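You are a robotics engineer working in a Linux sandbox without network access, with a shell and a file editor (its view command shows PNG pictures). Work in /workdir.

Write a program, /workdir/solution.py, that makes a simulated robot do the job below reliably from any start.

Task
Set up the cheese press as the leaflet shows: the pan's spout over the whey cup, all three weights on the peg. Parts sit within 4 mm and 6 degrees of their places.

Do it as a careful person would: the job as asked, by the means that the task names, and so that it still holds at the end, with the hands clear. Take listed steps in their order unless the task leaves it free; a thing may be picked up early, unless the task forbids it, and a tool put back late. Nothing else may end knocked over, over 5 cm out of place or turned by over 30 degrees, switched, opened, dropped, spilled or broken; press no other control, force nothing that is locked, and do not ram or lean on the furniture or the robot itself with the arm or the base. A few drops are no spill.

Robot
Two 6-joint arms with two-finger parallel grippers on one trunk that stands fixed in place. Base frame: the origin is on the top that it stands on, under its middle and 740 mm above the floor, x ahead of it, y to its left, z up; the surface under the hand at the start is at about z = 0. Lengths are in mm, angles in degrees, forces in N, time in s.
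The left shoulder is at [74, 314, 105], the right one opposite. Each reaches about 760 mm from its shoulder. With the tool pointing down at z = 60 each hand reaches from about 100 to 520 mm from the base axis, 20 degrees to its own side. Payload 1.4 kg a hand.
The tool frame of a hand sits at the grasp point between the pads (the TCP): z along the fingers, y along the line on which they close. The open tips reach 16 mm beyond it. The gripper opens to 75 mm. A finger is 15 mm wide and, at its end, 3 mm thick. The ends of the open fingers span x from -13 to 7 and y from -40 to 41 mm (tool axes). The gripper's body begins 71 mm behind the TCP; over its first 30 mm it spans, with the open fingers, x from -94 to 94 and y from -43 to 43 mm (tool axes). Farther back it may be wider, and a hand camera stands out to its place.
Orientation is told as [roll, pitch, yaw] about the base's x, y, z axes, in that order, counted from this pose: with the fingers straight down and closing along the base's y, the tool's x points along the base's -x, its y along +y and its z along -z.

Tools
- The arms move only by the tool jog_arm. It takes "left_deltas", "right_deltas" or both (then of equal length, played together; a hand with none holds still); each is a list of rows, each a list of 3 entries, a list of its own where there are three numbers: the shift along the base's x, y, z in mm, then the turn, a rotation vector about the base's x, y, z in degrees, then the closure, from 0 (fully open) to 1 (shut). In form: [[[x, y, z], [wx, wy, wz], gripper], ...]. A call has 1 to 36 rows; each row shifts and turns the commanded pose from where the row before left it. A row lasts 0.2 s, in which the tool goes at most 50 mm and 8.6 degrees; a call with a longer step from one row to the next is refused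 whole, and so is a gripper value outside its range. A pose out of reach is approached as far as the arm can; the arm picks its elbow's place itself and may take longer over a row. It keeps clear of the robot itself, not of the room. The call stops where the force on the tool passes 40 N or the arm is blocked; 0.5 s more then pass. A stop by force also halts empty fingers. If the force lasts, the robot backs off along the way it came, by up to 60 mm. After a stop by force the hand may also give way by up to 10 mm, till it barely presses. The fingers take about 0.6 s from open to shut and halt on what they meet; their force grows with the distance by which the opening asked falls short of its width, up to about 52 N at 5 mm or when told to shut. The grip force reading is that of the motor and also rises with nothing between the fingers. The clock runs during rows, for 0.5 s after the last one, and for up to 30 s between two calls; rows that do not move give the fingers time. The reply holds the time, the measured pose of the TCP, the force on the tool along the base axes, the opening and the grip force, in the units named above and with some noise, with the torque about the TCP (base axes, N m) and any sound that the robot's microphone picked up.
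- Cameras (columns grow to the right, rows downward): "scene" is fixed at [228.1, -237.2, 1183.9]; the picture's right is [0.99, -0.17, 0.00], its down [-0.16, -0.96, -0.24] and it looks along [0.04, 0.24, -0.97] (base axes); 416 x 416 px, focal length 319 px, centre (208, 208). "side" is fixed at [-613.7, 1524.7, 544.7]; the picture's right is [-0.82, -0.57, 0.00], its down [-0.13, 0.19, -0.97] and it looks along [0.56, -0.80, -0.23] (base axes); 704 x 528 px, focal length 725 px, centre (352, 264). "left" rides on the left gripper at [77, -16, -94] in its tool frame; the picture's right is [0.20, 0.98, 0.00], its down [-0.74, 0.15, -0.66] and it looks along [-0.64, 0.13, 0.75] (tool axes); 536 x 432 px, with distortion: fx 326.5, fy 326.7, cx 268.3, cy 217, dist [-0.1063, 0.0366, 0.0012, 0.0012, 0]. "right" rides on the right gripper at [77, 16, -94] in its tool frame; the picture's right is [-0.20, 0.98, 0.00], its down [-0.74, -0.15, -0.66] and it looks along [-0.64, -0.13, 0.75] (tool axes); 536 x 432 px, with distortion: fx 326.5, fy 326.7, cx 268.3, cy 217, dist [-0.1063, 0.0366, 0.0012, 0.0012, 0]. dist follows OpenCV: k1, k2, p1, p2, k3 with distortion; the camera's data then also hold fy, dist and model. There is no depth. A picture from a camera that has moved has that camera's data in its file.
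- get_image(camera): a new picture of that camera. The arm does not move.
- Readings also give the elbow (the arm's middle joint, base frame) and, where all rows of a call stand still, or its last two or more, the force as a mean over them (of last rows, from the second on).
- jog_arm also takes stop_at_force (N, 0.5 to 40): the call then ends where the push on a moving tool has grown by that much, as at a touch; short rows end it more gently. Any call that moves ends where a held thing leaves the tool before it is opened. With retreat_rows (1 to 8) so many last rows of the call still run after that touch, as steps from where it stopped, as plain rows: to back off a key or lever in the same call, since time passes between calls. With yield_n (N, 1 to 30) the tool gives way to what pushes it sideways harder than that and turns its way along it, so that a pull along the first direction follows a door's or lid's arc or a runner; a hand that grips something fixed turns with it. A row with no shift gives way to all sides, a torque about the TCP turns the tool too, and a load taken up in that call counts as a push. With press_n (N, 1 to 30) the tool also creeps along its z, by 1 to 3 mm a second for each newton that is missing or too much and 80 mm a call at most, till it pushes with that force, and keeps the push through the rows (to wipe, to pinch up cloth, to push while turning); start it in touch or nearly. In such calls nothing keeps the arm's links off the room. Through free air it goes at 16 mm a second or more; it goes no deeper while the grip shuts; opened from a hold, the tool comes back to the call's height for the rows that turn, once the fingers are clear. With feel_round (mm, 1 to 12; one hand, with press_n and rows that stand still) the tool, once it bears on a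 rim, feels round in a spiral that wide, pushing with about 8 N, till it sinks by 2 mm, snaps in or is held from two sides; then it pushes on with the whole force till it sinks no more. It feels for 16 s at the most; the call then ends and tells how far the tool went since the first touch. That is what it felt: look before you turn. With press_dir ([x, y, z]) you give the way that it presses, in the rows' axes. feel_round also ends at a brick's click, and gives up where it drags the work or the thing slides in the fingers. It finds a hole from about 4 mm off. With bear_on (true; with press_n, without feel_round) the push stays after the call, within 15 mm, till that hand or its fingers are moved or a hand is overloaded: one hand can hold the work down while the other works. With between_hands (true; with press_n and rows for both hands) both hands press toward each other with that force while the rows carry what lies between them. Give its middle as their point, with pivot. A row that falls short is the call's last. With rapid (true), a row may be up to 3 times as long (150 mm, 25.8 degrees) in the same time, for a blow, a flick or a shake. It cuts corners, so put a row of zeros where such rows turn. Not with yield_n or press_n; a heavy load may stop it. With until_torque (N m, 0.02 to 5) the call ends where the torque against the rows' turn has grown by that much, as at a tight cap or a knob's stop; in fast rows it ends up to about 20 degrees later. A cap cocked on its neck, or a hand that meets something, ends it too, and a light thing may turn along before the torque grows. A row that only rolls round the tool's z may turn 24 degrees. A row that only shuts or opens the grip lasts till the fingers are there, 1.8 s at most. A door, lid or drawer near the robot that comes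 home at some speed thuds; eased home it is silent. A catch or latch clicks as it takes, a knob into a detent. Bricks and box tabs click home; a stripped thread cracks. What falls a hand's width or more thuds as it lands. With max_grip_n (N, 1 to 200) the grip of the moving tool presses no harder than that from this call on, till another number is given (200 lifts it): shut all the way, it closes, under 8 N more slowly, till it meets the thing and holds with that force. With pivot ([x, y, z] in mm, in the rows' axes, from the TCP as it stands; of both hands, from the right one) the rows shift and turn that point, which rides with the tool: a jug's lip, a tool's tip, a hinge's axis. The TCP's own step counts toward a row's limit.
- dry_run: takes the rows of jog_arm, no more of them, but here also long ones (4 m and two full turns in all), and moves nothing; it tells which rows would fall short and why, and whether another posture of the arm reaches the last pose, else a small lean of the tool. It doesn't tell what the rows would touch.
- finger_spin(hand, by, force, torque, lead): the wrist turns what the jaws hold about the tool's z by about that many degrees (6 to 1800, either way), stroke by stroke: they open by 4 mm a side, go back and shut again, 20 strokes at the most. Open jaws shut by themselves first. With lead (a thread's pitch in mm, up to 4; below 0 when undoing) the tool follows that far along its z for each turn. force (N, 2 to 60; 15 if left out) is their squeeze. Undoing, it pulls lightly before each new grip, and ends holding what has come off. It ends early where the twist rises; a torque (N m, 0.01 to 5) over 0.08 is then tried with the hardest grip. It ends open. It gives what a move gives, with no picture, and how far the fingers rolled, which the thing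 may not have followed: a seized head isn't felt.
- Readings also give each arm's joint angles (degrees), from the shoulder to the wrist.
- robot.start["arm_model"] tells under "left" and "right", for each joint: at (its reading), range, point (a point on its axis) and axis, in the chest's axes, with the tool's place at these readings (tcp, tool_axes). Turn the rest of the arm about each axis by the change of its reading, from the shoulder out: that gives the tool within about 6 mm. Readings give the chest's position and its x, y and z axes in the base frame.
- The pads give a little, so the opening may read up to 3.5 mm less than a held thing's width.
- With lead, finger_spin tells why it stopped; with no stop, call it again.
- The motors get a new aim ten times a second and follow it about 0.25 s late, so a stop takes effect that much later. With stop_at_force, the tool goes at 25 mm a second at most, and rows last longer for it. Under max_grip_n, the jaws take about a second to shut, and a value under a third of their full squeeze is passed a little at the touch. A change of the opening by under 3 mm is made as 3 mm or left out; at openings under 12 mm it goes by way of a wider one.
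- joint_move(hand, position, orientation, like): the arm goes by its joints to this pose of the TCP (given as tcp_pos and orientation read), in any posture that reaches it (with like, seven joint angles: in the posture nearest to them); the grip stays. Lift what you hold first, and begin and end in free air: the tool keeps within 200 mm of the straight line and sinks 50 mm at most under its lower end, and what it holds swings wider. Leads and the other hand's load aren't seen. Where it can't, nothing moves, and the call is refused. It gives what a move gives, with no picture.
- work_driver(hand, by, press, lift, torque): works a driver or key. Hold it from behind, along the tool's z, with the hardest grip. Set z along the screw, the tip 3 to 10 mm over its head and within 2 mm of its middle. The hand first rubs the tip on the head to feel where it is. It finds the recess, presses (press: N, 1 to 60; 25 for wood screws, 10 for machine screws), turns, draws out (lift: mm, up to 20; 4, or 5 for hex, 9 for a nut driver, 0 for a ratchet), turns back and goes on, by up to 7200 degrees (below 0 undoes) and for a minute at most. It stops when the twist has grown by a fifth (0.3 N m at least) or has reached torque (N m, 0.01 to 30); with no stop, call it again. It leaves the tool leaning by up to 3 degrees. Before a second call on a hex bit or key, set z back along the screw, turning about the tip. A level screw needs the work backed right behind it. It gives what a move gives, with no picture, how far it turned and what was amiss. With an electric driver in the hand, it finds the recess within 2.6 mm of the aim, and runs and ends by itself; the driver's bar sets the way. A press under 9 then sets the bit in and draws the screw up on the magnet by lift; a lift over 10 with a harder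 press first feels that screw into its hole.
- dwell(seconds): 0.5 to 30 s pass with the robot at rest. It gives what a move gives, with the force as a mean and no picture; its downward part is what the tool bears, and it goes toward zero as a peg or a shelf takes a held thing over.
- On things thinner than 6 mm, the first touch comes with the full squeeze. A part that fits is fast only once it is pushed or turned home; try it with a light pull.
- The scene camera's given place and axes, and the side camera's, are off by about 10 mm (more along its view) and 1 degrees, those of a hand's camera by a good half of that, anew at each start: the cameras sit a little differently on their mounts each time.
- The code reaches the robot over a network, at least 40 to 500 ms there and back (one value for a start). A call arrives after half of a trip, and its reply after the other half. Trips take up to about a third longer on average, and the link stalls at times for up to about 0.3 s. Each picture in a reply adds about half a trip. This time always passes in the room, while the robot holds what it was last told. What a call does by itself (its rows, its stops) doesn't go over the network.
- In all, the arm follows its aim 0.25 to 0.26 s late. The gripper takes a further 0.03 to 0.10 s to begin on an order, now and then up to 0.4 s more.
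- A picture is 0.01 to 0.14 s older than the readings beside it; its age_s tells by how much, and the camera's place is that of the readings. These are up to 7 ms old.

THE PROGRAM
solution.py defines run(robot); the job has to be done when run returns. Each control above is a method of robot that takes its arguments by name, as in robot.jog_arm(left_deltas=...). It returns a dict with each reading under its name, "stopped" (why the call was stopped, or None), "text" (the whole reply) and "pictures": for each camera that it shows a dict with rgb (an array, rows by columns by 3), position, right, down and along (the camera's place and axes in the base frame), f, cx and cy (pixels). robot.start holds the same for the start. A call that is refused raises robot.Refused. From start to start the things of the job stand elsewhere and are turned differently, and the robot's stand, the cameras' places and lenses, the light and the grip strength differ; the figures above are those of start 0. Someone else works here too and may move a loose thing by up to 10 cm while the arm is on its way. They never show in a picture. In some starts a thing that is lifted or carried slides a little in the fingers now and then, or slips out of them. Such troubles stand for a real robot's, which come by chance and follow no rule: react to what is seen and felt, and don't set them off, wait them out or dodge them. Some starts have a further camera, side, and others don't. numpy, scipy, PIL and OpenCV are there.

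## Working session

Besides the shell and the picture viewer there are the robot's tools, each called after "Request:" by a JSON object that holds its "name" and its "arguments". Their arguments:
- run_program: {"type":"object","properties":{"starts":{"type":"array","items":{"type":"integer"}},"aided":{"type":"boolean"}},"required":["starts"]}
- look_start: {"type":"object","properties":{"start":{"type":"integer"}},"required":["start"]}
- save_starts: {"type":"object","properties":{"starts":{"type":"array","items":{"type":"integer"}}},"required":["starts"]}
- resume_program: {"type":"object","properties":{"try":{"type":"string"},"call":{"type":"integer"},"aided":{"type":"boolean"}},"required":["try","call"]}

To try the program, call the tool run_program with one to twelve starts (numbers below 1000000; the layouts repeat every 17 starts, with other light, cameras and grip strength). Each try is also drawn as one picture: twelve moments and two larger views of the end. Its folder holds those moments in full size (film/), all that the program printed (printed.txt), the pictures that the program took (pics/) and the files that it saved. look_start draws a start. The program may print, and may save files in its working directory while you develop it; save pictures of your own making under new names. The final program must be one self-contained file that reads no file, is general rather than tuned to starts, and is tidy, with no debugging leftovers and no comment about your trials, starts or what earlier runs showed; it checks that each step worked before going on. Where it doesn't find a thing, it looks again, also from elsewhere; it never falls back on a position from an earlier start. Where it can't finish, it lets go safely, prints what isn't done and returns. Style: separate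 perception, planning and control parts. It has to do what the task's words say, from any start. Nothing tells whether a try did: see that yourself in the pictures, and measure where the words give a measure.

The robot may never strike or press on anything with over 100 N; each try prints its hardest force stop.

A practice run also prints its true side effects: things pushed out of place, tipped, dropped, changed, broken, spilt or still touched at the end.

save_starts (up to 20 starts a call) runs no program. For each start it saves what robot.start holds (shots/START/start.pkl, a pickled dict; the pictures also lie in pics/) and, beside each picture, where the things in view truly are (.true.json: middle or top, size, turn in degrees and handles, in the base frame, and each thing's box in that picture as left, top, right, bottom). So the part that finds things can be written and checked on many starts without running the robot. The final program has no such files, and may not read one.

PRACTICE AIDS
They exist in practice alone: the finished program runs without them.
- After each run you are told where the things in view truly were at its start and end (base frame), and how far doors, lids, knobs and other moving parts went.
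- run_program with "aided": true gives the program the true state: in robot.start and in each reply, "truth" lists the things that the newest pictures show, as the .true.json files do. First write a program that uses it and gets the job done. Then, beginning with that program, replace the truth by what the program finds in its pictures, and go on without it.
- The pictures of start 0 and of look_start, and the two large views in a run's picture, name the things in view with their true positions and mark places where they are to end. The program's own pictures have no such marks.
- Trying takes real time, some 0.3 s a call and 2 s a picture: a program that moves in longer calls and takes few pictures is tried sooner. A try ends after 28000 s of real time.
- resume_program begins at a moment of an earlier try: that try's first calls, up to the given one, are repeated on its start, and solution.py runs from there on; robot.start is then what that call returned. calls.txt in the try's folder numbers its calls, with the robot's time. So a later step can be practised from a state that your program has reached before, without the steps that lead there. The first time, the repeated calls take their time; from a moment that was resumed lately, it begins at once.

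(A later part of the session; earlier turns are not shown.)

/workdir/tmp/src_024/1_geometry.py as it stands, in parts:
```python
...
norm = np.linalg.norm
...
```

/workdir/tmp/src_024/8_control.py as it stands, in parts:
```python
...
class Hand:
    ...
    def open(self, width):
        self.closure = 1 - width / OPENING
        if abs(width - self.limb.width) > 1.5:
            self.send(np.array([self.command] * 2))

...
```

View /workdir/runs/025_start1002/film.png

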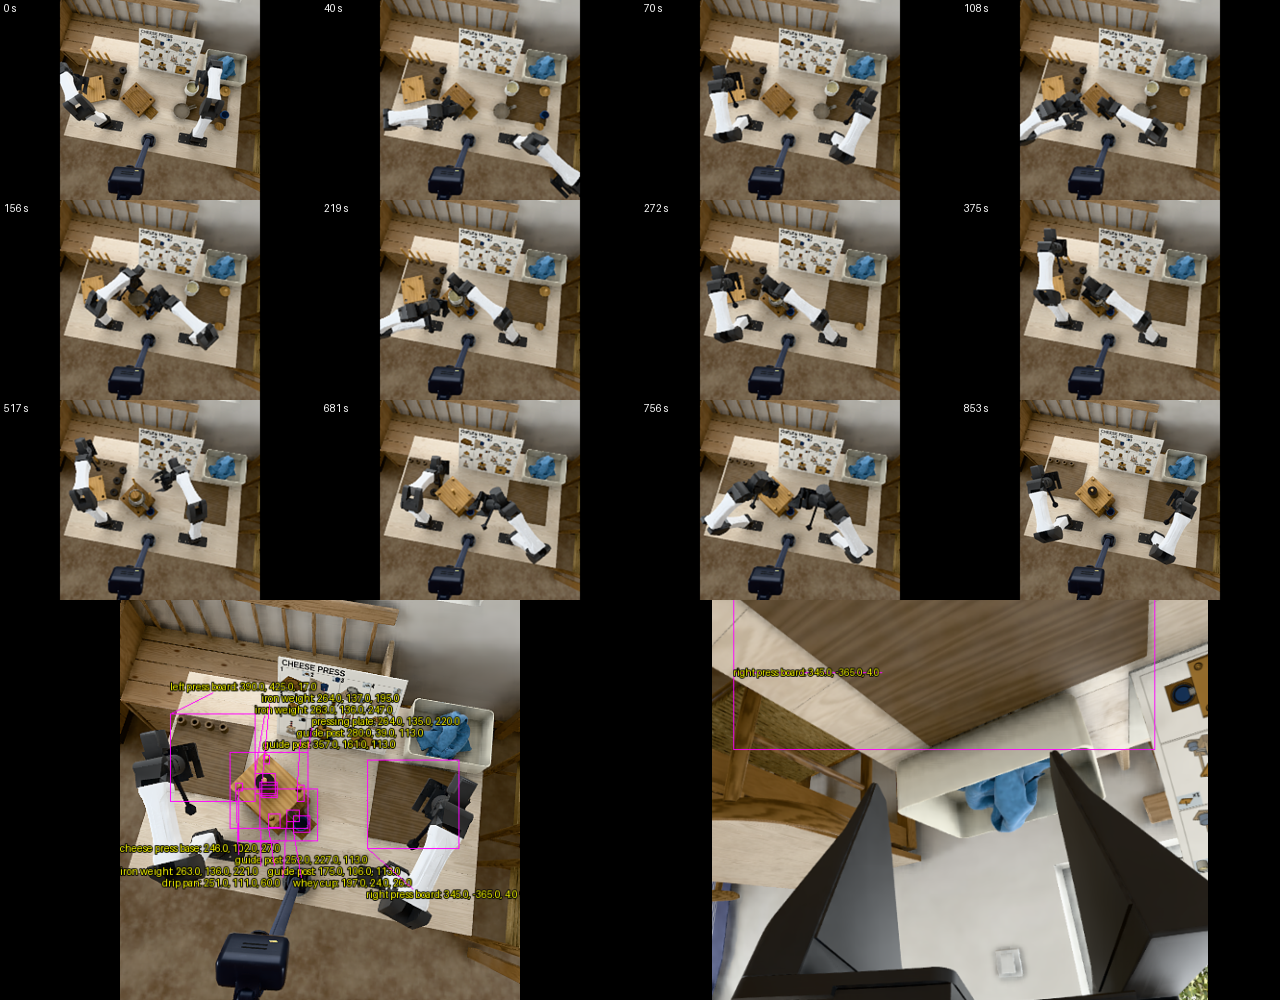

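```bash
cd /workdir; cat > dev/score.py <<'E'
"""score.py file : rows 'start | base x y yaw | 4 posts | cup | pan x y yaw | mould follower block | plate x y yaw | 3 weights'"""
import sys,numpy as np
R=lambda a:np.array([[np.cos(a),-np.sin(a)],[np.sin(a),np.cos(a)]])
for l in open(sys.argv[1]):
    f=[np.array(x.split(),float) for x in l.split('|')];b=f[1];r=R(np.radians(b[2]));ax=b[:2]-r@(36.5,0)
    loc=lambda p:(np.reshape(p,(-1,2))-ax)@r
    n=lambda v:np.linalg.norm(v,axis=-1)
    d=dict(posts=n(abs(loc(f[2]))-(72,62)),cup=n(loc(f[3])-(128,0)),pan=n(loc(f[4][:2]-R(np.radians(f[4][2]))@(26.5,0))),stack=n(loc(f[5])),plate=n(loc(f[6][:2])),weights=n(loc(f[7])))
    print(int(f[0][0]),*(f"{k} {v.max():.1f}" for k,v in d.items()),f"| on peg {n(f[7].reshape(-1,2)-f[6][:2]).max():.1f} | pan yaw {(f[4][2]-b[2]+180)%360-180:.0f} plate yaw {(f[6][2]-b[2]+90)%180-90:.0f}",'<<<' if max(v.max() for v in d.values())>3.5 else '')
E
cat > tmp/b025.txt <<'E'
1001|326 71 -103|290 190 258 49 410 163 378 22|307 -18|327 80 -103|335 107 335 106 336 106|334 105 -103|333 106 335 105 335 104
1002|246 102 -122|252 227 175 106 357 161 280 39|197 24|251 111 -123|266 133 266 135 265 134|264 135 58|263 136 263 136 264 137
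1003|297 138 -8|198 214 182 91 341 195 324 72|388 125|288 139 -7|261 144 260 144 260 143|261 142 172|261 143 262 143 260 143
1004|395 76 -97|346 191 328 48 469 176 452 33|382 -15|396 86 -97|400 111 399 110 399 109|400 111 -97|399 111 399 112 400 111
1005|333 94 176|302 159 293 35 445 149 436 25|241 100|343 94 174|368 92 369 92 368 91|368 92 176|367 91 368 91 369 91
1006|330 217 -171|285 272 305 150 426 295 447 173|238 202|339 218 -170|366 223 365 222 365 222|366 222 10|367 223 366 222 367 223
1007|363 83 -95|312 198 298 53 435 186 421 42|354 -7|363 93 -96|366 120 367 119 367 120|368 119 -95|367 118 367 118 368 118
1008|350 171 159|340 241 294 125 474 190 429 73|265 204|359 168 159|384 158 386 159 386 158|386 158 159|385 159 386 157 387 158
1009|246 127 -172|203 183 220 60 346 202 361 80|155 115|256 128 -172|283 133 282 132 281 133|281 131 7|280 132 281 130 283 132
1010|223 100 -174|181 158 324 174 194 35 338 51|133 90|232 102 -173|259 105 260 104 259 104|259 104 -173|258 105 259 105 260 104
1011|374 163 108|305 178 422 217 350 41 467 80|344 249|378 154 109|385 129 385 128 385 128|385 128 109|384 128 386 127 384 128
1012|334 157 -88|268 262 274 119 391 267 398 124|337 66|333 166 -88|334 194 332 194 332 194|332 193 -88|333 194 333 193 331 194
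E
python3 dev/score.py tmp/b025.txt; ls runs/025_start1001/pics | head -8; ls runs/025_start1001/film
```

```text
1001 posts 1.4 cup 1.6 pan 1.5 stack 1.9 plate 1.6 weights 2.7 | on peg 1.4 | pan yaw 0 plate yaw 0 
1002 posts 1.3 cup 0.7 pan 0.3 stack 2.1 plate 2.4 weights 4.3 | on peg 2.0 | pan yaw -1 plate yaw 0 <<<
1003 posts 1.3 cup 0.5 pan 1.2 stack 1.3 plate 1.1 weights 1.1 | on peg 1.4 | pan yaw 1 plate yaw 0 
1004 posts 1.2 cup 1.9 pan 0.2 stack 3.3 plate 1.3 weights 1.3 | on peg 1.4 | pan yaw 0 plate yaw 0 
1005 posts 1.0 cup 0.8 pan 0.2 stack 1.5 plate 1.5 weights 2.5 | on peg 1.4 | pan yaw -2 plate yaw 0 
1006 posts 1.5 cup 1.8 pan 1.0 stack 1.3 plate 0.7 weights 1.0 | on peg 1.4 | pan yaw 1 plate yaw 1 
1007 posts 2.0 cup 1.5 pan 0.4 stack 1.0 plate 1.9 weights 2.3 | on peg 1.4 | pan yaw -1 plate yaw 0 
1008 posts 1.2 cup 0.5 pan 0.7 stack 2.2 plate 1.9 weights 2.9 | on peg 1.4 | pan yaw 0 plate yaw 0 
1009 posts 1.9 cup 0.8 pan 0.4 stack 1.5 plate 1.6 weights 2.4 | on peg 2.2 | pan yaw 0 plate yaw -1 
1010 posts 1.5 cup 1.1 pan 1.7 stack 1.2 plate 0.4 weights 1.8 | on peg 1.4 | pan yaw 1 plate yaw 1 
1011 posts 1.5 cup 2.0 pan 1.5 stack 0.8 plate 0.4 weights 1.5 | on peg 1.4 | pan yaw 1 plate yaw 1 
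1012 posts 1.3 cup 0.5 pan 1.2 stack 1.4 plate 0.9 weights 1.8 | on peg 1.4 | pan yaw 0 plate yaw 0 
000_left.json
000_left.png
000_right.json
000_right.png
000_scene.json
000_scene.png
000_side.json
000_side.png
00_0s.png
01_43s.png
02_83s.png
03_127s.png
04_187s.png
05_265s.png
06_415s.png
07_555s.png
08_722s.png
09_844s.png
10_986s.png
11_1120s.png
```

```bash
cd /workdir && md5sum solution.py tmp/final_025.py && ls runs | tail -15 && cat tmp/b025.txt | head -30 && python3 dev/score.py tmp/b025.txt
```

```text
fb6334e77c3ae54f7c197ade205ae32c  solution.py
fb6334e77c3ae54f7c197ade205ae32c  tmp/final_025.py
024_start245
024_start246
024_start247
025_start1001
025_start1002
025_start1003
025_start1004
025_start1005
025_start1006
025_start1007
025_start1008
025_start1009
025_start1010
025_start1011
025_start1012
1001|326 71 -103|290 190 258 49 410 163 378 22|307 -18|327 80 -103|335 107 335 106 336 106|334 105 -103|333 106 335 105 335 104
1002|246 102 -122|252 227 175 106 357 161 280 39|197 24|251 111 -123|266 133 266 135 265 134|264 135 58|263 136 263 136 264 137
1003|297 138 -8|198 214 182 91 341 195 324 72|388 125|288 139 -7|261 144 260 144 260 143|261 142 172|261 143 262 143 260 143
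1004|395 76 -97|346 191 328 48 469 176 452 33|382 -15|396 86 -97|400 111 399 110 399 109|400 111 -97|399 111 399 112 400 111
1005|333 94 176|302 159 293 35 445 149 436 25|241 100|343 94 174|368 92 369 92 368 91|368 92 176|367 91 368 91 369 91
1006|330 217 -171|285 272 305 150 426 295 447 173|238 202|339 218 -170|366 223 365 222 365 222|366 222 10|367 223 366 222 367 223
1007|363 83 -95|312 198 298 53 435 186 421 42|354 -7|363 93 -96|366 120 367 119 367 120|368 119 -95|367 118 367 118 368 118
1008|350 171 159|340 241 294 125 474 190 429 73|265 204|359 168 159|384 158 386 159 386 158|386 158 159|385 159 386 157 387 158
1009|246 127 -172|203 183 220 60 346 202 361 80|155 115|256 128 -172|283 133 282 132 281 133|281 131 7|280 132 281 130 283 132
1010|223 100 -174|181 158 324 174 194 35 338 51|133 90|232 102 -173|259 105 260 104 259 104|259 104 -173|258 105 259 105 260 104
1011|374 163 108|305 178 422 217 350 41 467 80|344 249|378 154 109|385 129 385 128 385 128|385 128 109|384 128 386 127 384 128
1012|334 157 -88|268 262 274 119 391 267 398 124|337 66|333 166 -88|334 194 332 194 332 194|332 193 -88|333 194 333 193 331 194
1001 posts 1.4 cup 1.6 pan 1.5 stack 1.9 plate 1.6 weights 2.7 | on peg 1.4 | pan yaw 0 plate yaw 0 
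1002 posts 1.3 cup 0.7 pan 0.3 stack 2.1 plate 2.4 weights 4.3 | on peg 2.0 | pan yaw -1 plate yaw 0 <<<
1003 posts 1.3 cup 0.5 pan 1.2 stack 1.3 plate 1.1 weights 1.1 | on peg 1.4 | pan yaw 1 plate yaw 0 
1004 posts 1.2 cup 1.9 pan 0.2 stack 3.3 plate 1.3 weights 1.3 | on peg 1.4 | pan yaw 0 plate yaw 0 
1005 posts 1.0 cup 0.8 pan 0.2 stack 1.5 plate 1.5 weights 2.5 | on peg 1.4 | pan yaw -2 plate yaw 0 
1006 posts 1.5 cup 1.8 pan 1.0 stack 1.3 plate 0.7 weights 1.0 | on peg 1.4 | pan yaw 1 plate yaw 1 
1007 posts 2.0 cup 1.5 pan 0.4 stack 1.0 plate 1.9 weights 2.3 | on peg 1.4 | pan yaw -1 plate yaw 0 
1008 posts 1.2 cup 0.5 pan 0.7 stack 2.2 plate 1.9 weights 2.9 | on peg 1.4 | pan yaw 0 plate yaw 0 
1009 posts 1.9 cup 0.8 pan 0.4 stack 1.5 plate 1.6 weights 2.4 | on peg 2.2 | pan yaw 0 plate yaw -1 
1010 posts 1.5 cup 1.1 pan 1.7 stack 1.2 plate 0.4 weights 1.8 | on peg 1.4 | pan yaw 1 plate yaw 1 
1011 posts 1.5 cup 2.0 pan 1.5 stack 0.8 plate 0.4 weights 1.5 | on peg 1.4 | pan yaw 1 plate yaw 1 
1012 posts 1.3 cup 0.5 pan 1.2 stack 1.4 plate 0.9 weights 1.8 | on peg 1.4 | pan yaw 0 plate yaw 0 
```

```bash
cd /workdir && wc -l src/*.py && cat src/9_*.py
```

```text
   191 src/1_geometry.py
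   129 src/2_parts.py
   124 src/3_robot.py
   185 src/4_picture.py
   132 src/5_belief.py
   383 src/6_sight.py
   405 src/7_planning.py
   165 src/8_control.py
   554 src/9_job.py
  2268 total
# ======================================================================================
# The job
# ======================================================================================

# A seat lies on a parent. The entry is the height over it at which the part first may touch, and
# guides are (thing, height) whose axes the part has to meet there. The play is the misfit allowed.
Seat = namedtuple('Seat', 'parent local entry guides play', defaults=((), 3.2))
TRIES = 9
SURE = .8
LANDED = 3.5


class Missing(Trouble):
    """A thing isn't where it was thought to be."""

    def __init__(self, thing):
        super().__init__(f'the {thing.kind.name} was not in sight')
        self.thing = thing


class NotFound(Trouble):
    """A thing is nowhere to be seen."""


def seat_pose(seat, height=0):
    """A pose over the seat. At the entry it is in line with the guides, wherever they truly stand."""
    pose = seat.parent.pose() @ seat.local
    offsets = [carry(inverse(pose) @ thing.pose(), np.array([(0, 0, z)]))[0, :2] for thing, z in seat.guides]
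    return pose @ shift(*np.mean(offsets or [(0, 0)], axis=0) * np.clip(1.5 * height / seat.entry, 0, 1), height)


def points_round(thing):
    return carry(thing.pose(), thing.shape.balls()[:, :3] * (1.2, 1.2, 1))


def points_at_stake(thing, seat):
    """Points round a thing's foot as it hovers over its seat, and round what it has to meet."""
    radius = thing.shape.half[1] * 1.1
    points = [carry(seat_pose(seat), ring(radius, seat.entry + z, 10)) for z in (1, HOVER + 8)]
    points += [carry(guide.pose(), ring(12, z - 40, 4)) for guide, z in seat.guides if guide.kind is POST]
    points += [carry(seat_pose(seat), ring(12, 30, 12, 90))] * (thing.kind is PAN)
    return np.concatenate(points)


def steepness(thing):
    """How steeply (a sine) a camera should look down on a thing."""
    return .8 if thing.kind is PAN else .45


def misfit(thing, seat):
    """How far a thing is from its seat: sideways, upward, and in degrees."""
    offset, period = inverse(seat_pose(seat)) @ thing.pose(), thing.kind.period
    yaw = (bearing(offset[:3, 0]) + period / 2) % period - period / 2 if period else 0
    return norm(offset[:2, 3]), offset[2, 3], np.hypot(tilt(offset), yaw)


def turned_as_it_is(thing, seat):
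    """The turn on its seat that is nearest to how the thing lies."""
    yaw, period = bearing((inverse(seat_pose(seat)) @ thing.pose())[:3, 0]), thing.kind.period
    return turn('z', period * np.round(yaw / period) if period else yaw)


def is_seated(thing, seat, leeway=0):
    across, above, angle = misfit(thing, seat)
    return max(across, abs(above) - 1.2, angle - .8) < seat.play + leeway


class Job:
    def __init__(self, robot):
        self.robot, self.world = robot, World(robot.start)
        self.hands = {limb: Hand(robot, name, limb) for name, limb in self.world.limbs.items()}
        add = self.world.add
        self.base, self.plate, self.mould, self.pan, self.follower, self.cup, self.rack, self.block = (
            add(kind) for kind in (BASE, PLATE, MOULD, PAN, FOLLOWER, CUP, RACK, BLOCK))
        self.weights, self.posts = [add(WEIGHT) for _ in range(3)], []
        self.todo, self.done = [], {}

    def leaflet(self):
        """The steps in their order. The holes that lie farthest from the rack are filled first."""
        base, rack_place = self.base, self.rack.pose()[:3, 3]
        shoulder = min((limb.kinematics.shoulder for limb in self.hands), key=lambda place: norm(place - rack_place))
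        holes = sorted(shift(*HOLES.T, 20), key=lambda hole: -norm((base.pose() @ hole)[:3, 3] - shoulder))
        posts = sorted(self.posts, key=lambda post: norm(post.pose()[:3, 3] - shoulder))
        weights = sorted(self.weights, key=lambda weight: -weight.pose()[0, 3])
        return [(self.cup, Seat(base, shift(CUP_SEAT, 0, 6), 5)),
                (self.pan, Seat(base, shift(z=50), 4, play=2.7)),
                (self.mould, Seat(base, shift(z=56), 14, [(self.pan, 10)], 2.4)),
                (self.follower, Seat(base, shift(z=111), 25, [(self.mould, 70)], 2.4)),
                (self.block, Seat(base, shift(z=123), 25, [(self.follower, 35)], 2.4)),
                *[(post, Seat(base, hole, 30)) for post, hole in zip(posts, holes)],
                (self.plate, Seat(base, shift(z=168), 37, [(post, 180) for post in posts])),
                *[(weight, Seat(base, shift(z=z), 273 - z, [(self.plate, 100)]))
                  for weight, z in zip(weights, (182, 208, 234))]]

    def on_table(self, pose):
        """A seat for a stopover."""
        return Seat(self.world.table, pose, BOARD, play=10)

    def sockets(self):
        """The seats in the rack."""
        return [Seat(self.rack, shift(x), 24) for x in SOCKETS]

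    def seat_under(self, thing):
        """The seat or the socket over which the thing is, if any."""
        seats = [seat for part, seat in self.todo if part is thing] + self.sockets() * (thing.kind is POST)
        return next((seat for seat in seats if misfit(thing, seat)[0] < 12), None)

    # ---------------------------------------------------------------- moving about

    def route(self, limb, joints, wanted=28):
        """Takes an arm to joint angles round all that is known to be in the way."""
        space = Space(self.world, limb, other_at=self.world.other(limb).joints())
        if norm(joints - limb.joints()) > 1:
            path = plan_route(space, limb.joints(), joints, self.world.random, wanted)
            self.hands[limb].follow(path[1:], LADEN if space.held else FAST)

    def travel(self, limb, tool):
        """Takes a hand to a pose by a clear route; the other arm makes way if it must."""
        joints, other = limb.kinematics.solve(tool), self.world.other(limb)
        if np.isnan(joints).any():
            raise OutOfReach('the pose is too far')
        if Space(self.world, limb, other_at=other.joints()).gaps(joints[None])[0, -1] < 15:
            self.rest(other)
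        try:
            self.route(limb, joints)
        except OutOfReach:
            self.rest(other)
            self.route(limb, joints)

    def rest(self, limb, swings=(20, 50, 85, 125)):
        """Takes an arm out of the way, to the first of the swings at which it is clear of everything."""
        self.route(limb, plan_rest(self.world, limb, swings))

    def unfold(self):
        """Lifts both hands straight off the table and swings them back, out of the scene camera's view."""
        for limb, hand in self.hands.items():
            tool = limb.pose()
            swing = bearing(tool[:3, 3] - limb.kinematics.shoulder)
            lean = turn('z', swing) @ turn('y', -16) @ turn('z', -swing)
            rise = hand.line(tool, frame((*tool[:2, 3], max(tool[2, 3], 185)), (lean @ tool)[:3, :3]))
            rests = np.array([beside_shoulder(limb, angle) for angle in (swing * limb.kinematics.side, PARKED)])
            hand.follow(np.r_[rise[1:], limb.kinematics.solve(rests)], FAST)

    # ---------------------------------------------------------------- looking

    def picture(self, name):
        return self.world.develop(name, self.robot.get_image(camera=name)['pictures'][name])

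    def look(self, limb, wanted=()):
        """Takes a picture with a hand and measures what it shows. Returns the things that were seen."""
        return self.world.observe(self.picture(self.hands[limb].name), wanted)

    def watch(self, limb, points, other_at=None, least=25, **options):
        """Brings a hand's camera to where it sees the points. Returns whether it got there."""
        other_at = self.world.other(limb).joints() if other_at is None else other_at
        for joints in plan_views(self.world, limb, points, other_at, least, **options)[:3]:
            try:
                self.route(limb, joints, least + 3)
            except OutOfReach:
                continue
            self.hands[limb].open(OPENING)
            return True
        return False

    def free_limbs(self, place):
        """The arms that hold nothing, the nearer to a place first."""
        limbs = [limb for limb in self.hands if not self.world.held_by(limb)]
        return sorted(limbs, key=lambda limb: norm(limb.kinematics.shoulder[:2] - place))

    def survey(self):
        """Finds all parts, and learns from the base where the arms truly are."""
        self.unfold()
        overview = self.picture('scene')
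        for thing in self.world.things:
            self.world.find(overview, thing, TABLE_AREA)
        self.world.note_bare_table(overview)
        for limb in self.hands:
            self.world.calibrate(self.picture(self.hands[limb].name))
        for limb in self.hands:
            self.learn_arm(limb)
        self.find_missing()
        self.rack.shape = rack(SOCKETS, False)
        for x in SOCKETS:
            post = self.world.add(POST)
            post.put(self.rack, self.rack.pose() @ shift(x), variance(.5, .5, .3, 1.5, 1.5, .1))
            post.located = True
            self.posts.append(post)
        self.todo = self.leaflet()

    def learn_arm(self, limb):
        """Looks at the base from several sides, and searches for it anew after every second miss."""
        visited, seen = [], 0
        while seen < 3 and len(visited) < 8:
            if not self.base.located:
                self.search(self.base)
            self.watch(limb, carry(self.base.pose(), ring(100, 50, 16)), least=45, unlike=visited, distance=280)
            visited.append(limb.joints())
            picture = self.picture(self.hands[limb].name)
            self.world.calibrate(picture)
            if self.base in self.world.observe(picture, [self.base]):
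                seen += 1
            elif len(visited) - seen in (2, 4):
                self.base.located = False
        self.rest(limb)

    def find_missing(self):
        for thing in self.world.things:
            if not thing.located:
                self.search(thing)

    def look_again(self, thing):
        """Whether a thing that did not show is in its place after all, as seen from other sides."""
        thing.in_doubt = True
        try:
            for limb in self.free_limbs(thing.pose()[:2, 3]):
                self.watch(limb, points_round(thing), least=35, unlike=[limb.joints()], distance=280, steep=.6)
                if thing in self.look(limb, [thing]):
                    return True
            return False
        finally:
            thing.in_doubt = False

    def search(self, thing):
        """Searches near a thing's last place, then everywhere; at last for a poorer likeness, too."""
        last, grid = thing.last_place, mesh((230, 410), range(-520, 600, 180))
        rounds = [(TABLE_AREA, grid)]
        if last is not None:
            rounds = [(around(last, 130), [last, last]), (TABLE_AREA, grid[norm(grid - last, axis=1).argsort()])]
        if not any(self.sweep(thing, area, centres, strictness) for strictness in (1, .7) for area, centres in rounds):
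            raise NotFound(f'the {thing.kind.name} was not found')

    def sweep(self, thing, area, centres, strictness):
        """Looks over an area from above the table, then round the centres with the hands."""
        world, visited = self.world, []
        for limb in self.hands:
            self.rest(limb, (PARKED, 85, 50))
        overview, bearers = self.picture('scene'), [self.rack] + [other.parent for other in world.things]
        world.review(overview, [other for other in world.located() if not other.parent and other not in bearers])
        if world.find(overview, thing, area, strictness):
            return True
        for centre in centres:
            limb = self.free_limbs(centre)[0]
            if self.watch(limb, ring(100, 20, 12, *centre), least=35, unlike=visited[-1:], distance=320, steep=.7):
                visited.append(limb.joints())
                picture = self.picture(self.hands[limb].name)
                world.observe(picture, ())
                if world.find(picture, thing, around(centre, 170), strictness):
                    return True
        return False

    # ---------------------------------------------------------------- picking up

    def pick(self, thing, seat):
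        """Grips a thing and lifts it, unless it only needs a nudge. Returns the move that the grasp is for."""
        world, grip, move = self.world, thing.kind.grip, None
        self.see_facing(thing)
        across, above, _ = misfit(thing, seat)
        lift = 0 if is_seated(thing, seat, 4) else max(38, (across < 20) * (seat.entry + HOVER - above))
        for _ in range(4):
            last, move = move, plan_move(world, thing, lift, seat_pose(seat), seat.entry, move and move.limb)
            limb, hand = move.limb, self.hands[move.limb]
            ready = thing.pose() @ move.grasp @ shift(z=-APPROACH)
            off = to_twist(inverse(ready) @ limb.pose())
            if last and norm(off[:3]) < 14 and norm(off[3:]) < 12:
                break
            hand.open(grip.opening)
            self.travel(limb, ready)
            self.expect(limb, thing)
        try:
            self.grip(hand, thing, move.grasp)
        except Trouble:
            thing.spoilt.append(thing.pose() @ move.grasp)
            world.disturb(thing)
            hand.open(grip.opening)
            hand.glide(limb.pose() @ shift(z=-(inverse(ready) @ limb.pose())[2, 3]))
            raise
        world.take(limb, thing, move.grasp)
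        hand.settle(shift(z=lift) @ limb.pose(), across=6, along=6, tries=2)
        self.expect(limb, thing)
        if thing.gripped_at_end():
            raise Trouble(f'the {thing.kind.name} slid through the fingers')
        return move

    def grip(self, hand, thing, grasp):
        """Comes in with a last look on the way, shuts the fingers, and checks how wide they stand."""
        grip = thing.kind.grip
        hand.settle(thing.pose() @ grasp @ shift(z=-32), across=2.5, along=3, tries=2)
        self.expect(hand.limb, thing)
        hand.settle(thing.pose() @ grasp, across=1.6, along=1.6, tries=4)
        hand.shut(grip.force)
        if not hand.holds(grip.width):
            raise Trouble(f'the fingers shut to {hand.limb.width:.0f} mm on the {thing.kind.name}')

    def expect(self, limb, thing):
        """Looks at a thing. Neither it nor any other that should show may be gone."""
        if thing not in self.look(limb, [thing]):
            raise Missing(thing)
        if self.world.suspects:
            raise Missing(self.world.suspects[0])

    def view(self, limb, thing, unlike=()):
        """Takes a good look at a thing; at the pan from above, for its spout."""
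        self.watch(limb, points_round(thing), least=28, unlike=unlike, steep=steepness(thing))
        self.expect(limb, thing)

    def see_facing(self, thing):
        """Looks at a thing from above until it shows which way it faces."""
        visited = []
        while not thing.facing_known:
            if len(visited) == 4:
                raise Trouble(f'the {thing.kind.name} does not show which way it faces')
            limb = self.free_limbs(thing.pose()[:2, 3])[0]
            self.watch(limb, carry(thing.pose(), ring(95, 18, 16)), least=35, unlike=visited, distance=260)
            visited.append(limb.joints())
            self.expect(limb, thing)

    # ---------------------------------------------------------------- putting down

    def place(self, thing, seat):
        """Carries the held thing over its seat, lines it up by sight, and lowers it. Leaves it gripped."""
        limb, hand, goal = thing.parent, self.hands[thing.parent], seat_pose(seat)
        turned = plan_placing(self.world, limb, thing, inverse(thing.local), goal, seat.entry)
        clear = standoff(goal, seat.entry)

        def tool_at(height):
            return seat_pose(seat, height) @ turned @ inverse(thing.local)

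        if is_seated(thing, seat, 4):
            turned = turned_as_it_is(thing, seat)
            self.post_watcher(thing, seat, tool_at)
            if self.lower(hand, thing, seat, tool_at):
                return
        self.draw_out(hand, thing)
        self.travel(limb, tool_at(clear))
        for _ in range(3):
            self.world.let_slide(thing, 1.5)
            self.line_up(hand, thing, seat, tool_at)
            try:
                hand.settle(tool_at(seat.entry + 3.5), thing.local[:3, 3], 1.1, 2.5, 6)
                if self.lower(hand, thing, seat, tool_at):
                    return
            except (Missing, OutOfReach):
                hand.press(tool_at(clear))
                raise
            hand.press(tool_at(seat.entry + HOVER))
        raise Trouble(f'the {thing.kind.name} would not go in')

    def draw_out(self, hand, thing):
        """Lifts the held thing straight out of the seat or socket that it may be in."""
        seat = self.seat_under(thing)
        depth = seat.entry - misfit(thing, seat)[1] if seat else -np.inf
        if depth > -6:
            hand.settle(shift(z=depth + HOVER + 3) @ hand.limb.pose(), across=6, along=6, tries=2)

    def post_watcher(self, thing, seat, tool_at, doubt=None):
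        """Brings the free hand to where it sees the held thing meet its seat, and is in nobody's way."""
        limb, watcher = thing.parent, self.world.other(thing.parent)
        sweep = limb.kinematics.solve(np.array([limb.pose(), tool_at(0), tool_at(0) @ shift(z=-RETREAT)]))
        sweep = sweep[~np.isnan(sweep).any(1)]
        if not self.watch(watcher, points_at_stake(thing, seat), sweep, doubt=doubt, steep=steepness(thing)):
            self.rest(watcher)

    def line_up(self, hand, thing, seat, tool_at):
        """Hovers the thing over its seat. The other hand watches, from further sides while doubt is left."""
        limb, hover, mate = hand.limb, seat.entry + HOVER, seat.guides[0][0] if seat.guides else seat.parent
        for view in range(1 if mate is self.world.table else 3):
            doubt = self.world.doubt_between(thing, mate)
            if view and spread(doubt) < SURE and thing.facing_known:
                break
            self.post_watcher(thing, seat, tool_at, doubt)
            for round_ in range(4):
                self.check(thing, seat)
                off = to_twist(inverse(limb.pose()) @ tool_at(hover))
                if norm(off[3:]) > 15:
                    raise Trouble(f'the {thing.kind.name} has turned in the hand')
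                if view + round_ and norm(hand.miss(tool_at(hover), thing.local[:3, 3])[:2]) < 2.5:
                    break
                hand.settle(tool_at(hover), thing.local[:3, 3], 2, 3, 2)

    def check(self, thing, seat):
        """Both hands look at the held thing and at what it goes on."""
        supports = [support for support, _ in seat.guides] + [self.base] * (seat.parent is self.base)
        seen = set()
        for limb in (thing.parent, self.world.other(thing.parent)):
            seen.update(self.look(limb, [thing] + supports))
        if thing not in seen:
            raise Missing(thing)
        if supports and not seen.intersection(supports):
            raise Missing(self.base)

    def lower(self, hand, thing, seat, tool_at):
        """Lowers the thing and brings it to the middle of its seat. Returns whether it is seen to sit."""
        guides = [guide for guide, _ in seat.guides]
        stack = [thing] + [guide for guide in guides if guide.kind in (MOULD, FOLLOWER)]
        for round_ in range(5):
            stuck = self.descend(hand, thing, seat, tool_at)
            self.world.touch(thing, guides)
            self.check(thing, seat)
            _, above, angle = misfit(thing, seat)
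            middle = seat_pose(seat)[:2, 3] - np.mean([part.pose()[:2, 3] for part in stack], axis=0)
            centred = norm(middle) < 1 + .3 * round_ + (seat.play - 2.4) / 2 if guides else True
            askew = thing.kind is PAN and angle > 2 + .4 * round_
            if stuck or round_ == 4 or above < LANDED and centred and not askew:
                break
            if above < LANDED:
                tool = tool_at(1.5) if askew else shift(*middle, np.clip(1.5 - above, 0, 1.5)) @ hand.limb.pose()
                hand.settle(tool, thing.local[:3, 3], .6, 1.5, 4)
        return is_seated(thing, seat, 1.2)

    def descend(self, hand, thing, seat, tool_at):
        """Goes down in steps, pushing a little where the thing sticks. Returns whether it stayed stuck."""
        above, push = misfit(thing, seat)[1], 0
        while above > (LANDED if push else 2.6) and push < 12:
            step = 6 if push or above > seat.entry - 10 or above < 12 else min(20, above - 6)
            hand.press(tool_at(max(above - step, .5)), push, 1.5 * (push > 3))
            before, above = above, misfit(thing, seat)[1]
            push = push + 3 if before - above < 1.5 else 0
        if push:
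            hand.press(hand.limb.pose())
        return push >= 12 and above > LANDED

    def release(self, thing, parent):
        """Lets go without a jerk, draws back along the fingers, and looks at the thing."""
        limb = thing.parent
        hand = self.hands[limb]
        hand.unload()
        self.world.leave(thing, parent)
        hand.open(release_width(thing.kind))
        hand.glide(limb.pose() @ shift(z=-RETREAT))
        wanted = [thing] + [parent] * (parent is self.base)
        seen = self.look(limb, wanted) + self.look(self.world.other(limb), wanted)
        if thing not in seen or thing.kind is PAN:
            self.view(limb, thing)
        self.see_facing(thing)

    def set_aside(self, thing):
        """Puts the held thing down where it can stand, to be gripped anew."""
        if thing.kind is POST:
            others = [post for post in self.posts if post is not thing]
            seat = max(self.sockets(), key=lambda socket: min(misfit(post, socket)[0] for post in others))
        else:
            seat = self.on_table(plan_stopover(self.world, thing))
        self.place(thing, seat)
        self.release(thing, self.rack if thing.kind is POST else None)

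    # ---------------------------------------------------------------- the steps

    def fit(self, thing, seat):
        """Brings one part to its seat from wherever it is, and sees that it sits there."""
        setbacks, trouble, leeway = 0, None, 0
        for _ in range(TRIES):
            try:
                if trouble:
                    last, trouble = trouble, None
                    self.recover(last)
                self.find_missing()
                move = None
                if not thing.held:
                    move, setbacks = self.pick(thing, seat), 0
                if setbacks >= 2:
                    self.set_aside(thing)
                elif move and norm(move.goal - seat_pose(seat)) > 25:
                    self.place(thing, self.on_table(move.goal))
                    self.release(thing, None)
                else:
                    limb = thing.parent
                    self.place(thing, seat)
                    self.release(thing, seat.parent)
                    if not is_seated(thing, seat, leeway):
                        self.view(limb, thing, [limb.joints()])
                    if is_seated(thing, seat, leeway):
                        return
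                    leeway = min(leeway + .6, 1.2)
            except NotFound:
                raise
            except Trouble as error:
                trouble, setbacks = error, setbacks + 1
        raise Trouble(f'the {thing.kind.name} is not in its place' + (f': {trouble}' if trouble else ''))

    def recover(self, trouble):
        """Brings the belief up to date after something has gone amiss."""
        missing = trouble.thing if isinstance(trouble, Missing) else None
        if missing and not missing.held and not self.look_again(missing):
            self.world.lose(missing)
        for limb, hand in self.hands.items():
            thing = self.world.held_by(limb)
            if not thing:
                continue
            hand.wait()
            if hand.holds(thing.kind.grip.width):
                self.world.let_slide(thing, 8 if thing is missing else 2)
                self.look(limb, [thing])
            if not hand.holds(thing.kind.grip.width) or thing.gripped_at_end() and self.seat_under(thing):
                self.follow_fall(hand, thing)

    def follow_fall(self, hand, thing):
        """A thing that has slipped is looked for in the seat under it, or else counts as lost."""
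        seat = self.seat_under(thing)
        if seat:
            self.world.drop(thing, seat_pose(seat))
            self.release(thing, seat.parent)
        else:
            self.world.lose(thing)
            hand.open(thing.kind.grip.opening)

    def assemble(self):
        while self.todo:
            thing, seat = self.todo[0]
            self.fit(thing, seat)
            self.done[thing] = self.todo.pop(0)[1]

    def inspect(self):
        """Looks the press over from both sides, and puts what is not in its place back on the list."""
        points = carry(self.base.pose(), np.r_[ring(75, 60, 10), ring(50, 220, 6)])
        for limb in self.hands:
            if self.watch(limb, points, least=40, distance=330):
                self.look(limb, list(self.done))
            for thing, _ in self.misplaced():
                with suppress(Missing):
                    self.view(limb, thing, [limb.joints()])
            self.rest(limb)
        self.todo = self.misplaced()

    def misplaced(self):
        return [(thing, seat) for thing, seat in self.done.items() if not is_seated(thing, seat, 3)]

    def withdraw(self):
        """Puts down whatever a hand still holds, and takes both hands away."""
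        for limb, hand in self.hands.items():
            thing = self.world.held_by(limb)
            with suppress(Trouble):
                if thing:
                    self.set_aside(thing)
            with suppress(Trouble):
                if thing and thing.held:
                    hand.sink()
                    self.release(thing, None)
            with suppress(Trouble):
                self.rest(limb)


def run(robot):
    job = Job(robot)
    try:
        job.survey()
        job.assemble()
        job.inspect()
    except (Trouble, ValueError) as trouble:
        print(f'Stopped: {trouble}.')
    job.withdraw()
    if job.todo or not job.done:
        print('Not in place:', ', '.join(thing.kind.name for thing, _ in job.todo) or 'all parts')
    else:
        print('The cheese press is set up.')
```

```bash
cd /workdir && cat src/2_*.py src/5_*.py
```

```text
# ======================================================================================
# The parts of the press, each in its own frame: origin in the middle of its foot, z up
# ======================================================================================

Rim = namedtuple('Rim', 'radius z x y', defaults=(0, 0))
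Wall = namedtuple('Wall', 'radius low high x y flare', defaults=(0, 0, 0))


def loop(xs, ys, z):
    """The four sides of a level rectangle."""
    corners = [(xs[i], ys[j], z) for i, j in ((0, 0), (1, 0), (1, 1), (0, 1), (0, 0))]
    return list(zip(corners, corners[1:]))


def box_lines(xs, ys, zs):
    uprights = [((x, y, zs[0]), (x, y, zs[1])) for x in xs for y in ys]
    return loop(xs, ys, zs[0]) + loop(xs, ys, zs[1]) + uprights


class Shape:
    """Solids that hide and collide, and the edges that show in a picture."""

    def __init__(self, solids, rims=(), walls=(), lines=()):
        self.solids, self.rims, self.walls, self.lines = solids, rims, walls, list(lines)
        corners = np.concatenate([s.corners for s in solids] or [np.reshape(self.lines, (-1, 3))])
        self.middle, self.half = (corners.min(0) + corners.max(0)) / 2, np.ptp(corners, axis=0) / 2
        self.reach = norm(corners - self.middle, axis=1).max()

    def distance(self, points):
        return np.min([solid.distance(points) for solid in self.solids], axis=0)

    def balls(self):
        return np.concatenate([solid.balls() for solid in self.solids])

    def outline(self, eye, step):
        """Points about a step apart on the edges as seen from the eye, and the edges' directions."""
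        points, directions, lines = [], [], list(self.lines)
        for radius, z, x, y in self.rims:
            spokes = ring(1, 0, max(8, int(2 * np.pi * radius / step)))
            points.append(spokes * radius + (x, y, z))
            directions.append(np.cross((0, 0, 1), spokes))
        for radius, low, high, x, y, flare in self.walls:
            toward = eye[:2] - (x, y)
            cosine = (radius + flare * (eye[2] - low) / (high - low)) / (norm(toward) + 1e-9)
            for angle in bearing(toward) * DEG + np.arccos(np.clip(cosine, -1, 1)) * np.array([-1, 1]):
                lines.append([(x + r * np.cos(angle), y + r * np.sin(angle), z)
                              for r, z in ((radius, low), (radius + flare, high))])
        for start, end in np.array(lines, float):
            along, length = end - start, norm(end - start)
            seen = norm(np.cross(along, start - eye)) / norm(start - eye)
            count = int(seen / step + .7)
            points.append(start + along * (np.arange(count)[:, None] + .5) / max(count, 1))
            directions.append(np.tile(along / length, (count, 1)))
        return np.concatenate(points), np.concatenate(directions)


def spout_lines():
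    sides = [((59, s * y, z), (111, s * y, z - 1)) for s in (-1, 1) for y, z in ((11.2, 16), (8.2, 16), (11.2, 4))]
    return sides + [((111, s * 11.2, 3), (111, s * 11.2, 15)) for s in (-1, 1)] + [((111, -11, 3), (111, 11, 3))]


HOLES = mesh((-72, 72), (-62, 62))
CUP_SEAT = 128

# period: the turn after which a part looks the same (0 if round). spots: points by their colours.
# A grip pinches at a height, aside of the axis (on a wall) or across it, with the tool leaning.
Kind = namedtuple('Kind', 'name shape period spots rest mass grip', defaults=(0, None))
Grip = namedtuple('Grip', 'width opening force heights leans aside headings',
                  defaults=((0,), tuple(range(0, 360, 10))))

BASE = Kind('base', Shape(
    [Box((-95, 95), (-85, 85), (0, 50)), Box((95, 168), (-40, 40), (0, 6)),
     Tube(65, 50, 52.8, 60), Tube(32, 6, 10.3, 26.4, CUP_SEAT)],
    rims=[Rim(8.2, 50, *hole) for hole in HOLES]
    + [Rim(59.9, 52.8), Rim(65.4, 52.8), Rim(65.2, 50), Rim(26.4, 10.3, CUP_SEAT), Rim(32, 10.3, CUP_SEAT)],
    lines=box_lines((-95, 95), (-85, 85), (0, 50)) + loop((95, 168), (-40, 40), 6) + loop((95, 168), (-40, 40), 0)),
    360, {'wood': np.r_[ring(76, 50, 12), ring(40, 50, 4)]}, 0)
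CUP = Kind('whey cup', Shape(
    [Tube(24.4, 0, 20, 22), Tube(26.2, 20, 38, 23.5), Tube(27.9, 38, 40, 24.8), Tube(24, 0, 3)],
    rims=[Rim(27.9, 40), Rim(24.8, 40), Rim(24.4, 0)], walls=[Wall(24.4, 0, 40, flare=3.5)]),
    0, {'blue': ring(18, 40, 10)}, 7, .03, Grip(55, 75, 14, (32,), (0, 10, 20, 30, 40)))
PAN = Kind('drip pan', Shape(
    [Tube(58.5, 0, 20, 55.3), Tube(58, 0, 6), Box((57, 111), (-11.2, 11.2), (4, 15))],
    rims=[Rim(58.5, 20), Rim(55.3, 20), Rim(58.5, 0)], walls=[Wall(58.5, 0, 20)], lines=spout_lines()),
    360, {'steel': np.r_[ring(42, 15, 10), ring(15, 15, 4)]}, 7, .1,
    Grip(3, 24, 60, (24,), (0, 10, 20, 30, 40), (-56.9, 56.9), tuple(range(30, 360, 60))))
SPOUT = Shape(PAN.shape.solids, lines=spout_lines())
MOULD = Kind('cheese mould', Shape(
    [Tube(44, 0, 80, 40.8), Tube(41, 0, 55)],
    rims=[Rim(44, 80), Rim(40.8, 80), Rim(44, 0)], walls=[Wall(44, 0, 80)]),
    0, {'pale': np.r_[ring(36, 80, 10), ring(25, 25, 6)], 'curd': ring(20, 58, 8)}, 7, .3,
    Grip(3, 26, 60, (71,), (0, 10, 20, 30, 40), (-42.4, 42.4)))
FOLLOWER = Kind('follower', Shape(
    [Tube(39, 1, 11), Tube(11, 11, 34), Tube(8, 34, 37)],
    rims=[Rim(39, 1.2), Rim(39, 11), Rim(11, 11.5), Rim(11, 34), Rim(8.1, 37)],
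    walls=[Wall(39, 1, 11), Wall(11, 12, 34)]),
    0, {'wood': np.r_[ring(31, 11, 10), ring(10, 20, 3)]}, 7, .04, Grip(22, 44, 40, (30,), (0, 10, 20, 30, 40, 50)))
BLOCK = Kind('pusher block', Shape(
    [Tube(26, 0, 44.5)], rims=[Rim(26, .6), Rim(26, 44)], walls=[Wall(26, .6, 44)]),
    0, {'wood': np.r_[ring(18, 45, 8), ring(15, 12, 5)]}, 7, .06, Grip(52, 75, 40, (29,), (0, 10, 20, 30, 40, 50)))
POST = Kind('guide post', Shape(
    [Tube(8, 3, 182), Tube(5, 0, 185)],
    rims=[Rim(8, 182), Rim(5, 185), Rim(8, 3), Rim(5, 0)], walls=[Wall(8, 3, 182)]),
    0, {'wood': np.linspace((0, 0, 40), (0, 0, 178), 14)}, 8, .025, Grip(16, 44, 60, (125, 140, 155), (20, 30, 40, 50)))
PLATE = Kind('pressing plate', Shape(
    [Box((-95, 95), (-80, 80), (0, 13.6)), Tube(7.8, 13, 102), Tube(5, 102, 105)],
    rims=[Rim(10.2, 13.6, *hole) for hole in HOLES] + [Rim(7.8, 13.6), Rim(7.8, 102), Rim(5, 105)],
    walls=[Wall(7.8, 14, 102)], lines=box_lines((-95, 95), (-80, 80), (0, 13.6))),
    180, {'wood': np.r_[ring(72, 14, 12), ring(35, 14, 4)]}, 8, .28, Grip(16, 50, 60, (70, 85), (30, 40, 45, 50, 55)))
WEIGHT = Kind('weight', Shape(
    [Tube(27, 1, 25, 11), Tube(26, 25, 26, 10.7), Tube(12, 0, 24, 8.8)],
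    rims=[Rim(27, 1), Rim(26, 26), Rim(10.7, 26)], walls=[Wall(27, 1, 25)]),
    0, {'iron': np.r_[ring(19, 26, 10), ring(15, 8, 4)]}, 7, .41,
    Grip(54, 75, 60, (21,), (0, 10, 20, 30, 35, 40, 45, 50)))

SOCKETS = np.arange(4) * 55.


def rack(xs, filled):
    """A row of sockets on a board, with or without posts in them."""
    solids = [Tube(15.7, 0, 24, 8.5, x) for x in xs] + [Tube(8, 0, 185, x=x) for x in xs if filled]
    rims = [Rim(r, z, x) for x in xs for r, z in ((15.7, 0), (15.7, 24), (8, 24)) + ((8, 183),) * filled]
    walls = [Wall(r, low, high, x) for x in xs for r, low, high in ((15.7, 0, 24),) + ((8, 24, 182),) * filled]
    return Shape(solids, rims, walls)


RACK = Kind('rack of posts', rack(SOCKETS, True), 360, {**POST.spots, 'dark': ring(14, 3, 8)}, 8)


# ======================================================================================
# Perception: one filter for the errors of arms and cameras and for the poses of the parts
# ======================================================================================

JOINT_OFFSET = 2.5
JOINT_DRIFT = np.array([.12, .12, .12, .2, .2, .2])
JOINT_GIVE = np.array([0, .15, .15, .5, .4, .4])


def variance(*sigmas):
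    return np.diag(np.square(np.hstack(sigmas).astype(float)))


class Belief:
    """The joint covariance of all members; each member keeps its own estimate."""

    def __init__(self):
        self.doubt, self.members = np.zeros((0, 0)), []

    def enrol(self, member, doubt):
        member.span = slice(len(self.doubt), len(self.doubt) + len(doubt))
        self.doubt = np.pad(self.doubt, (0, len(doubt)))
        self.doubt[member.span, member.span] = doubt
        self.members.append(member)

    def fade(self, span, kept, fresh):
        """Keeps a share of what is known of some states and adds fresh doubt."""
        self.doubt[span] *= kept
        self.doubt[:, span] *= kept
        self.doubt[span, span] += fresh

    def relative(self, thing, viewer):
        """The pose of a thing from a viewer, and the rates of its own twist by the states."""
        pose, count = thing.pose(), len(self.doubt)
        return inverse(viewer.pose()) @ pose, adjoint(inverse(pose)) @ (thing.rates(count) - viewer.rates(count))

    def expect(self, thing, viewer, noise):
        """The pose of a thing from a viewer, and its covariance."""
        pose, rates = self.relative(thing, viewer)
        return pose, rates @ self.doubt @ rates.T + noise

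    def absorb(self, thing, viewer, fit, noise):
        """Iterated update from a fit that was made under the doubt that expect() gave."""
        done = np.zeros(len(self.doubt))
        for _ in range(3):
            pose, rates = self.relative(thing, viewer)
            shared = self.doubt @ rates.T
            total = rates @ shared + noise
            step = shared @ np.linalg.solve(total, to_twist(inverse(pose) @ fit.pose) + rates @ done) - done
            for member in self.members:
                member.nudge(step[member.span])
            done += step
        self.doubt -= shared @ fit.information @ np.linalg.solve(np.eye(6) + total @ fit.information, shared.T)
        self.doubt = (self.doubt + self.doubt.T) / 2


class Body:
    """Something with a pose on a parent: a camera, a part, a piece of furniture."""

    def __init__(self, belief, parent, local, doubt):
        self.belief, self.parent, self.local = belief, parent, local
        belief.enrol(self, doubt)

    def pose(self):
        return self.parent.pose() @ self.local if self.parent else self.local

    def rates(self, count):
        """The twist of the body, told at the base's origin, for one unit of each state of the filter."""
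        out = self.parent.rates(count) if self.parent else np.zeros((6, count))
        out[:, self.span] += adjoint(self.pose())
        return out

    def nudge(self, twist):
        self.local = self.local @ from_twist(twist)

    def put(self, parent, pose, doubt):
        """Starts afresh from this pose in the base frame, riding on the parent."""
        self.parent, self.local = parent, inverse(parent.pose()) @ pose if parent else pose
        self.belief.fade(self.span, 0, doubt)

    def loosen(self, doubt):
        self.belief.fade(self.span, 1, doubt)


class Limb:
    """Where an arm truly is: its readings plus offsets, a wandering rest, and give under load."""

    def __init__(self, belief, side, tool, camera):
        self.belief, self.kinematics = belief, Kinematics(side)
        self.readings, self.width, self.load = self.kinematics.solve(tool), OPENING, ()
        self.errors = np.array([np.zeros(6), np.zeros(6), JOINT_GIVE])
        belief.enrol(self, variance([JOINT_OFFSET] * 6, JOINT_DRIFT, .7 * JOINT_GIVE))
        self.told_mount = inverse(tool) @ camera
        self.camera = Body(belief, self, self.told_mount, variance([5.5] * 3, [.55] * 3))
        self.calibrated, self.cached = False, None

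    def torques(self, joints):
        return self.kinematics.torques(joints, LINK_MASSES + self.load)

    def error(self, joints):
        return self.errors[0] + self.errors[1] + self.errors[2] * self.torques(joints)

    def joints(self):
        return self.readings + self.error(self.readings)

    def pose(self):
        if self.cached is None:
            self.cached = self.kinematics.tool(self.joints())
        return self.cached

    def rates(self, count):
        screws, out = self.kinematics.screws(self.joints()), np.zeros((6, count))
        out[:, self.span] = np.c_[screws, screws, screws * self.torques(self.readings)]
        return out

    def nudge(self, step):
        self.errors, self.cached = self.errors + step.reshape(3, 6), None

    def read(self, tool):
        """Takes a new reading of the tool's pose."""
        readings = self.kinematics.solve(tool)
        kept = np.exp(-norm(readings - self.readings) / 60)
        wandering = slice(self.span.start + 6, self.span.start + 12)
        self.belief.fade(wandering, kept, (1 - kept ** 2) * variance(JOINT_DRIFT))
        self.errors[1] *= kept
        self.readings, self.cached = readings, None

    def blockers(self):
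        links = self.kinematics.links(self.joints())
        return [(links[-1], gripper_solids(self.width), 1.5)] + [(links[i], [s], 0) for i, s in LINK_SOLIDS]
```

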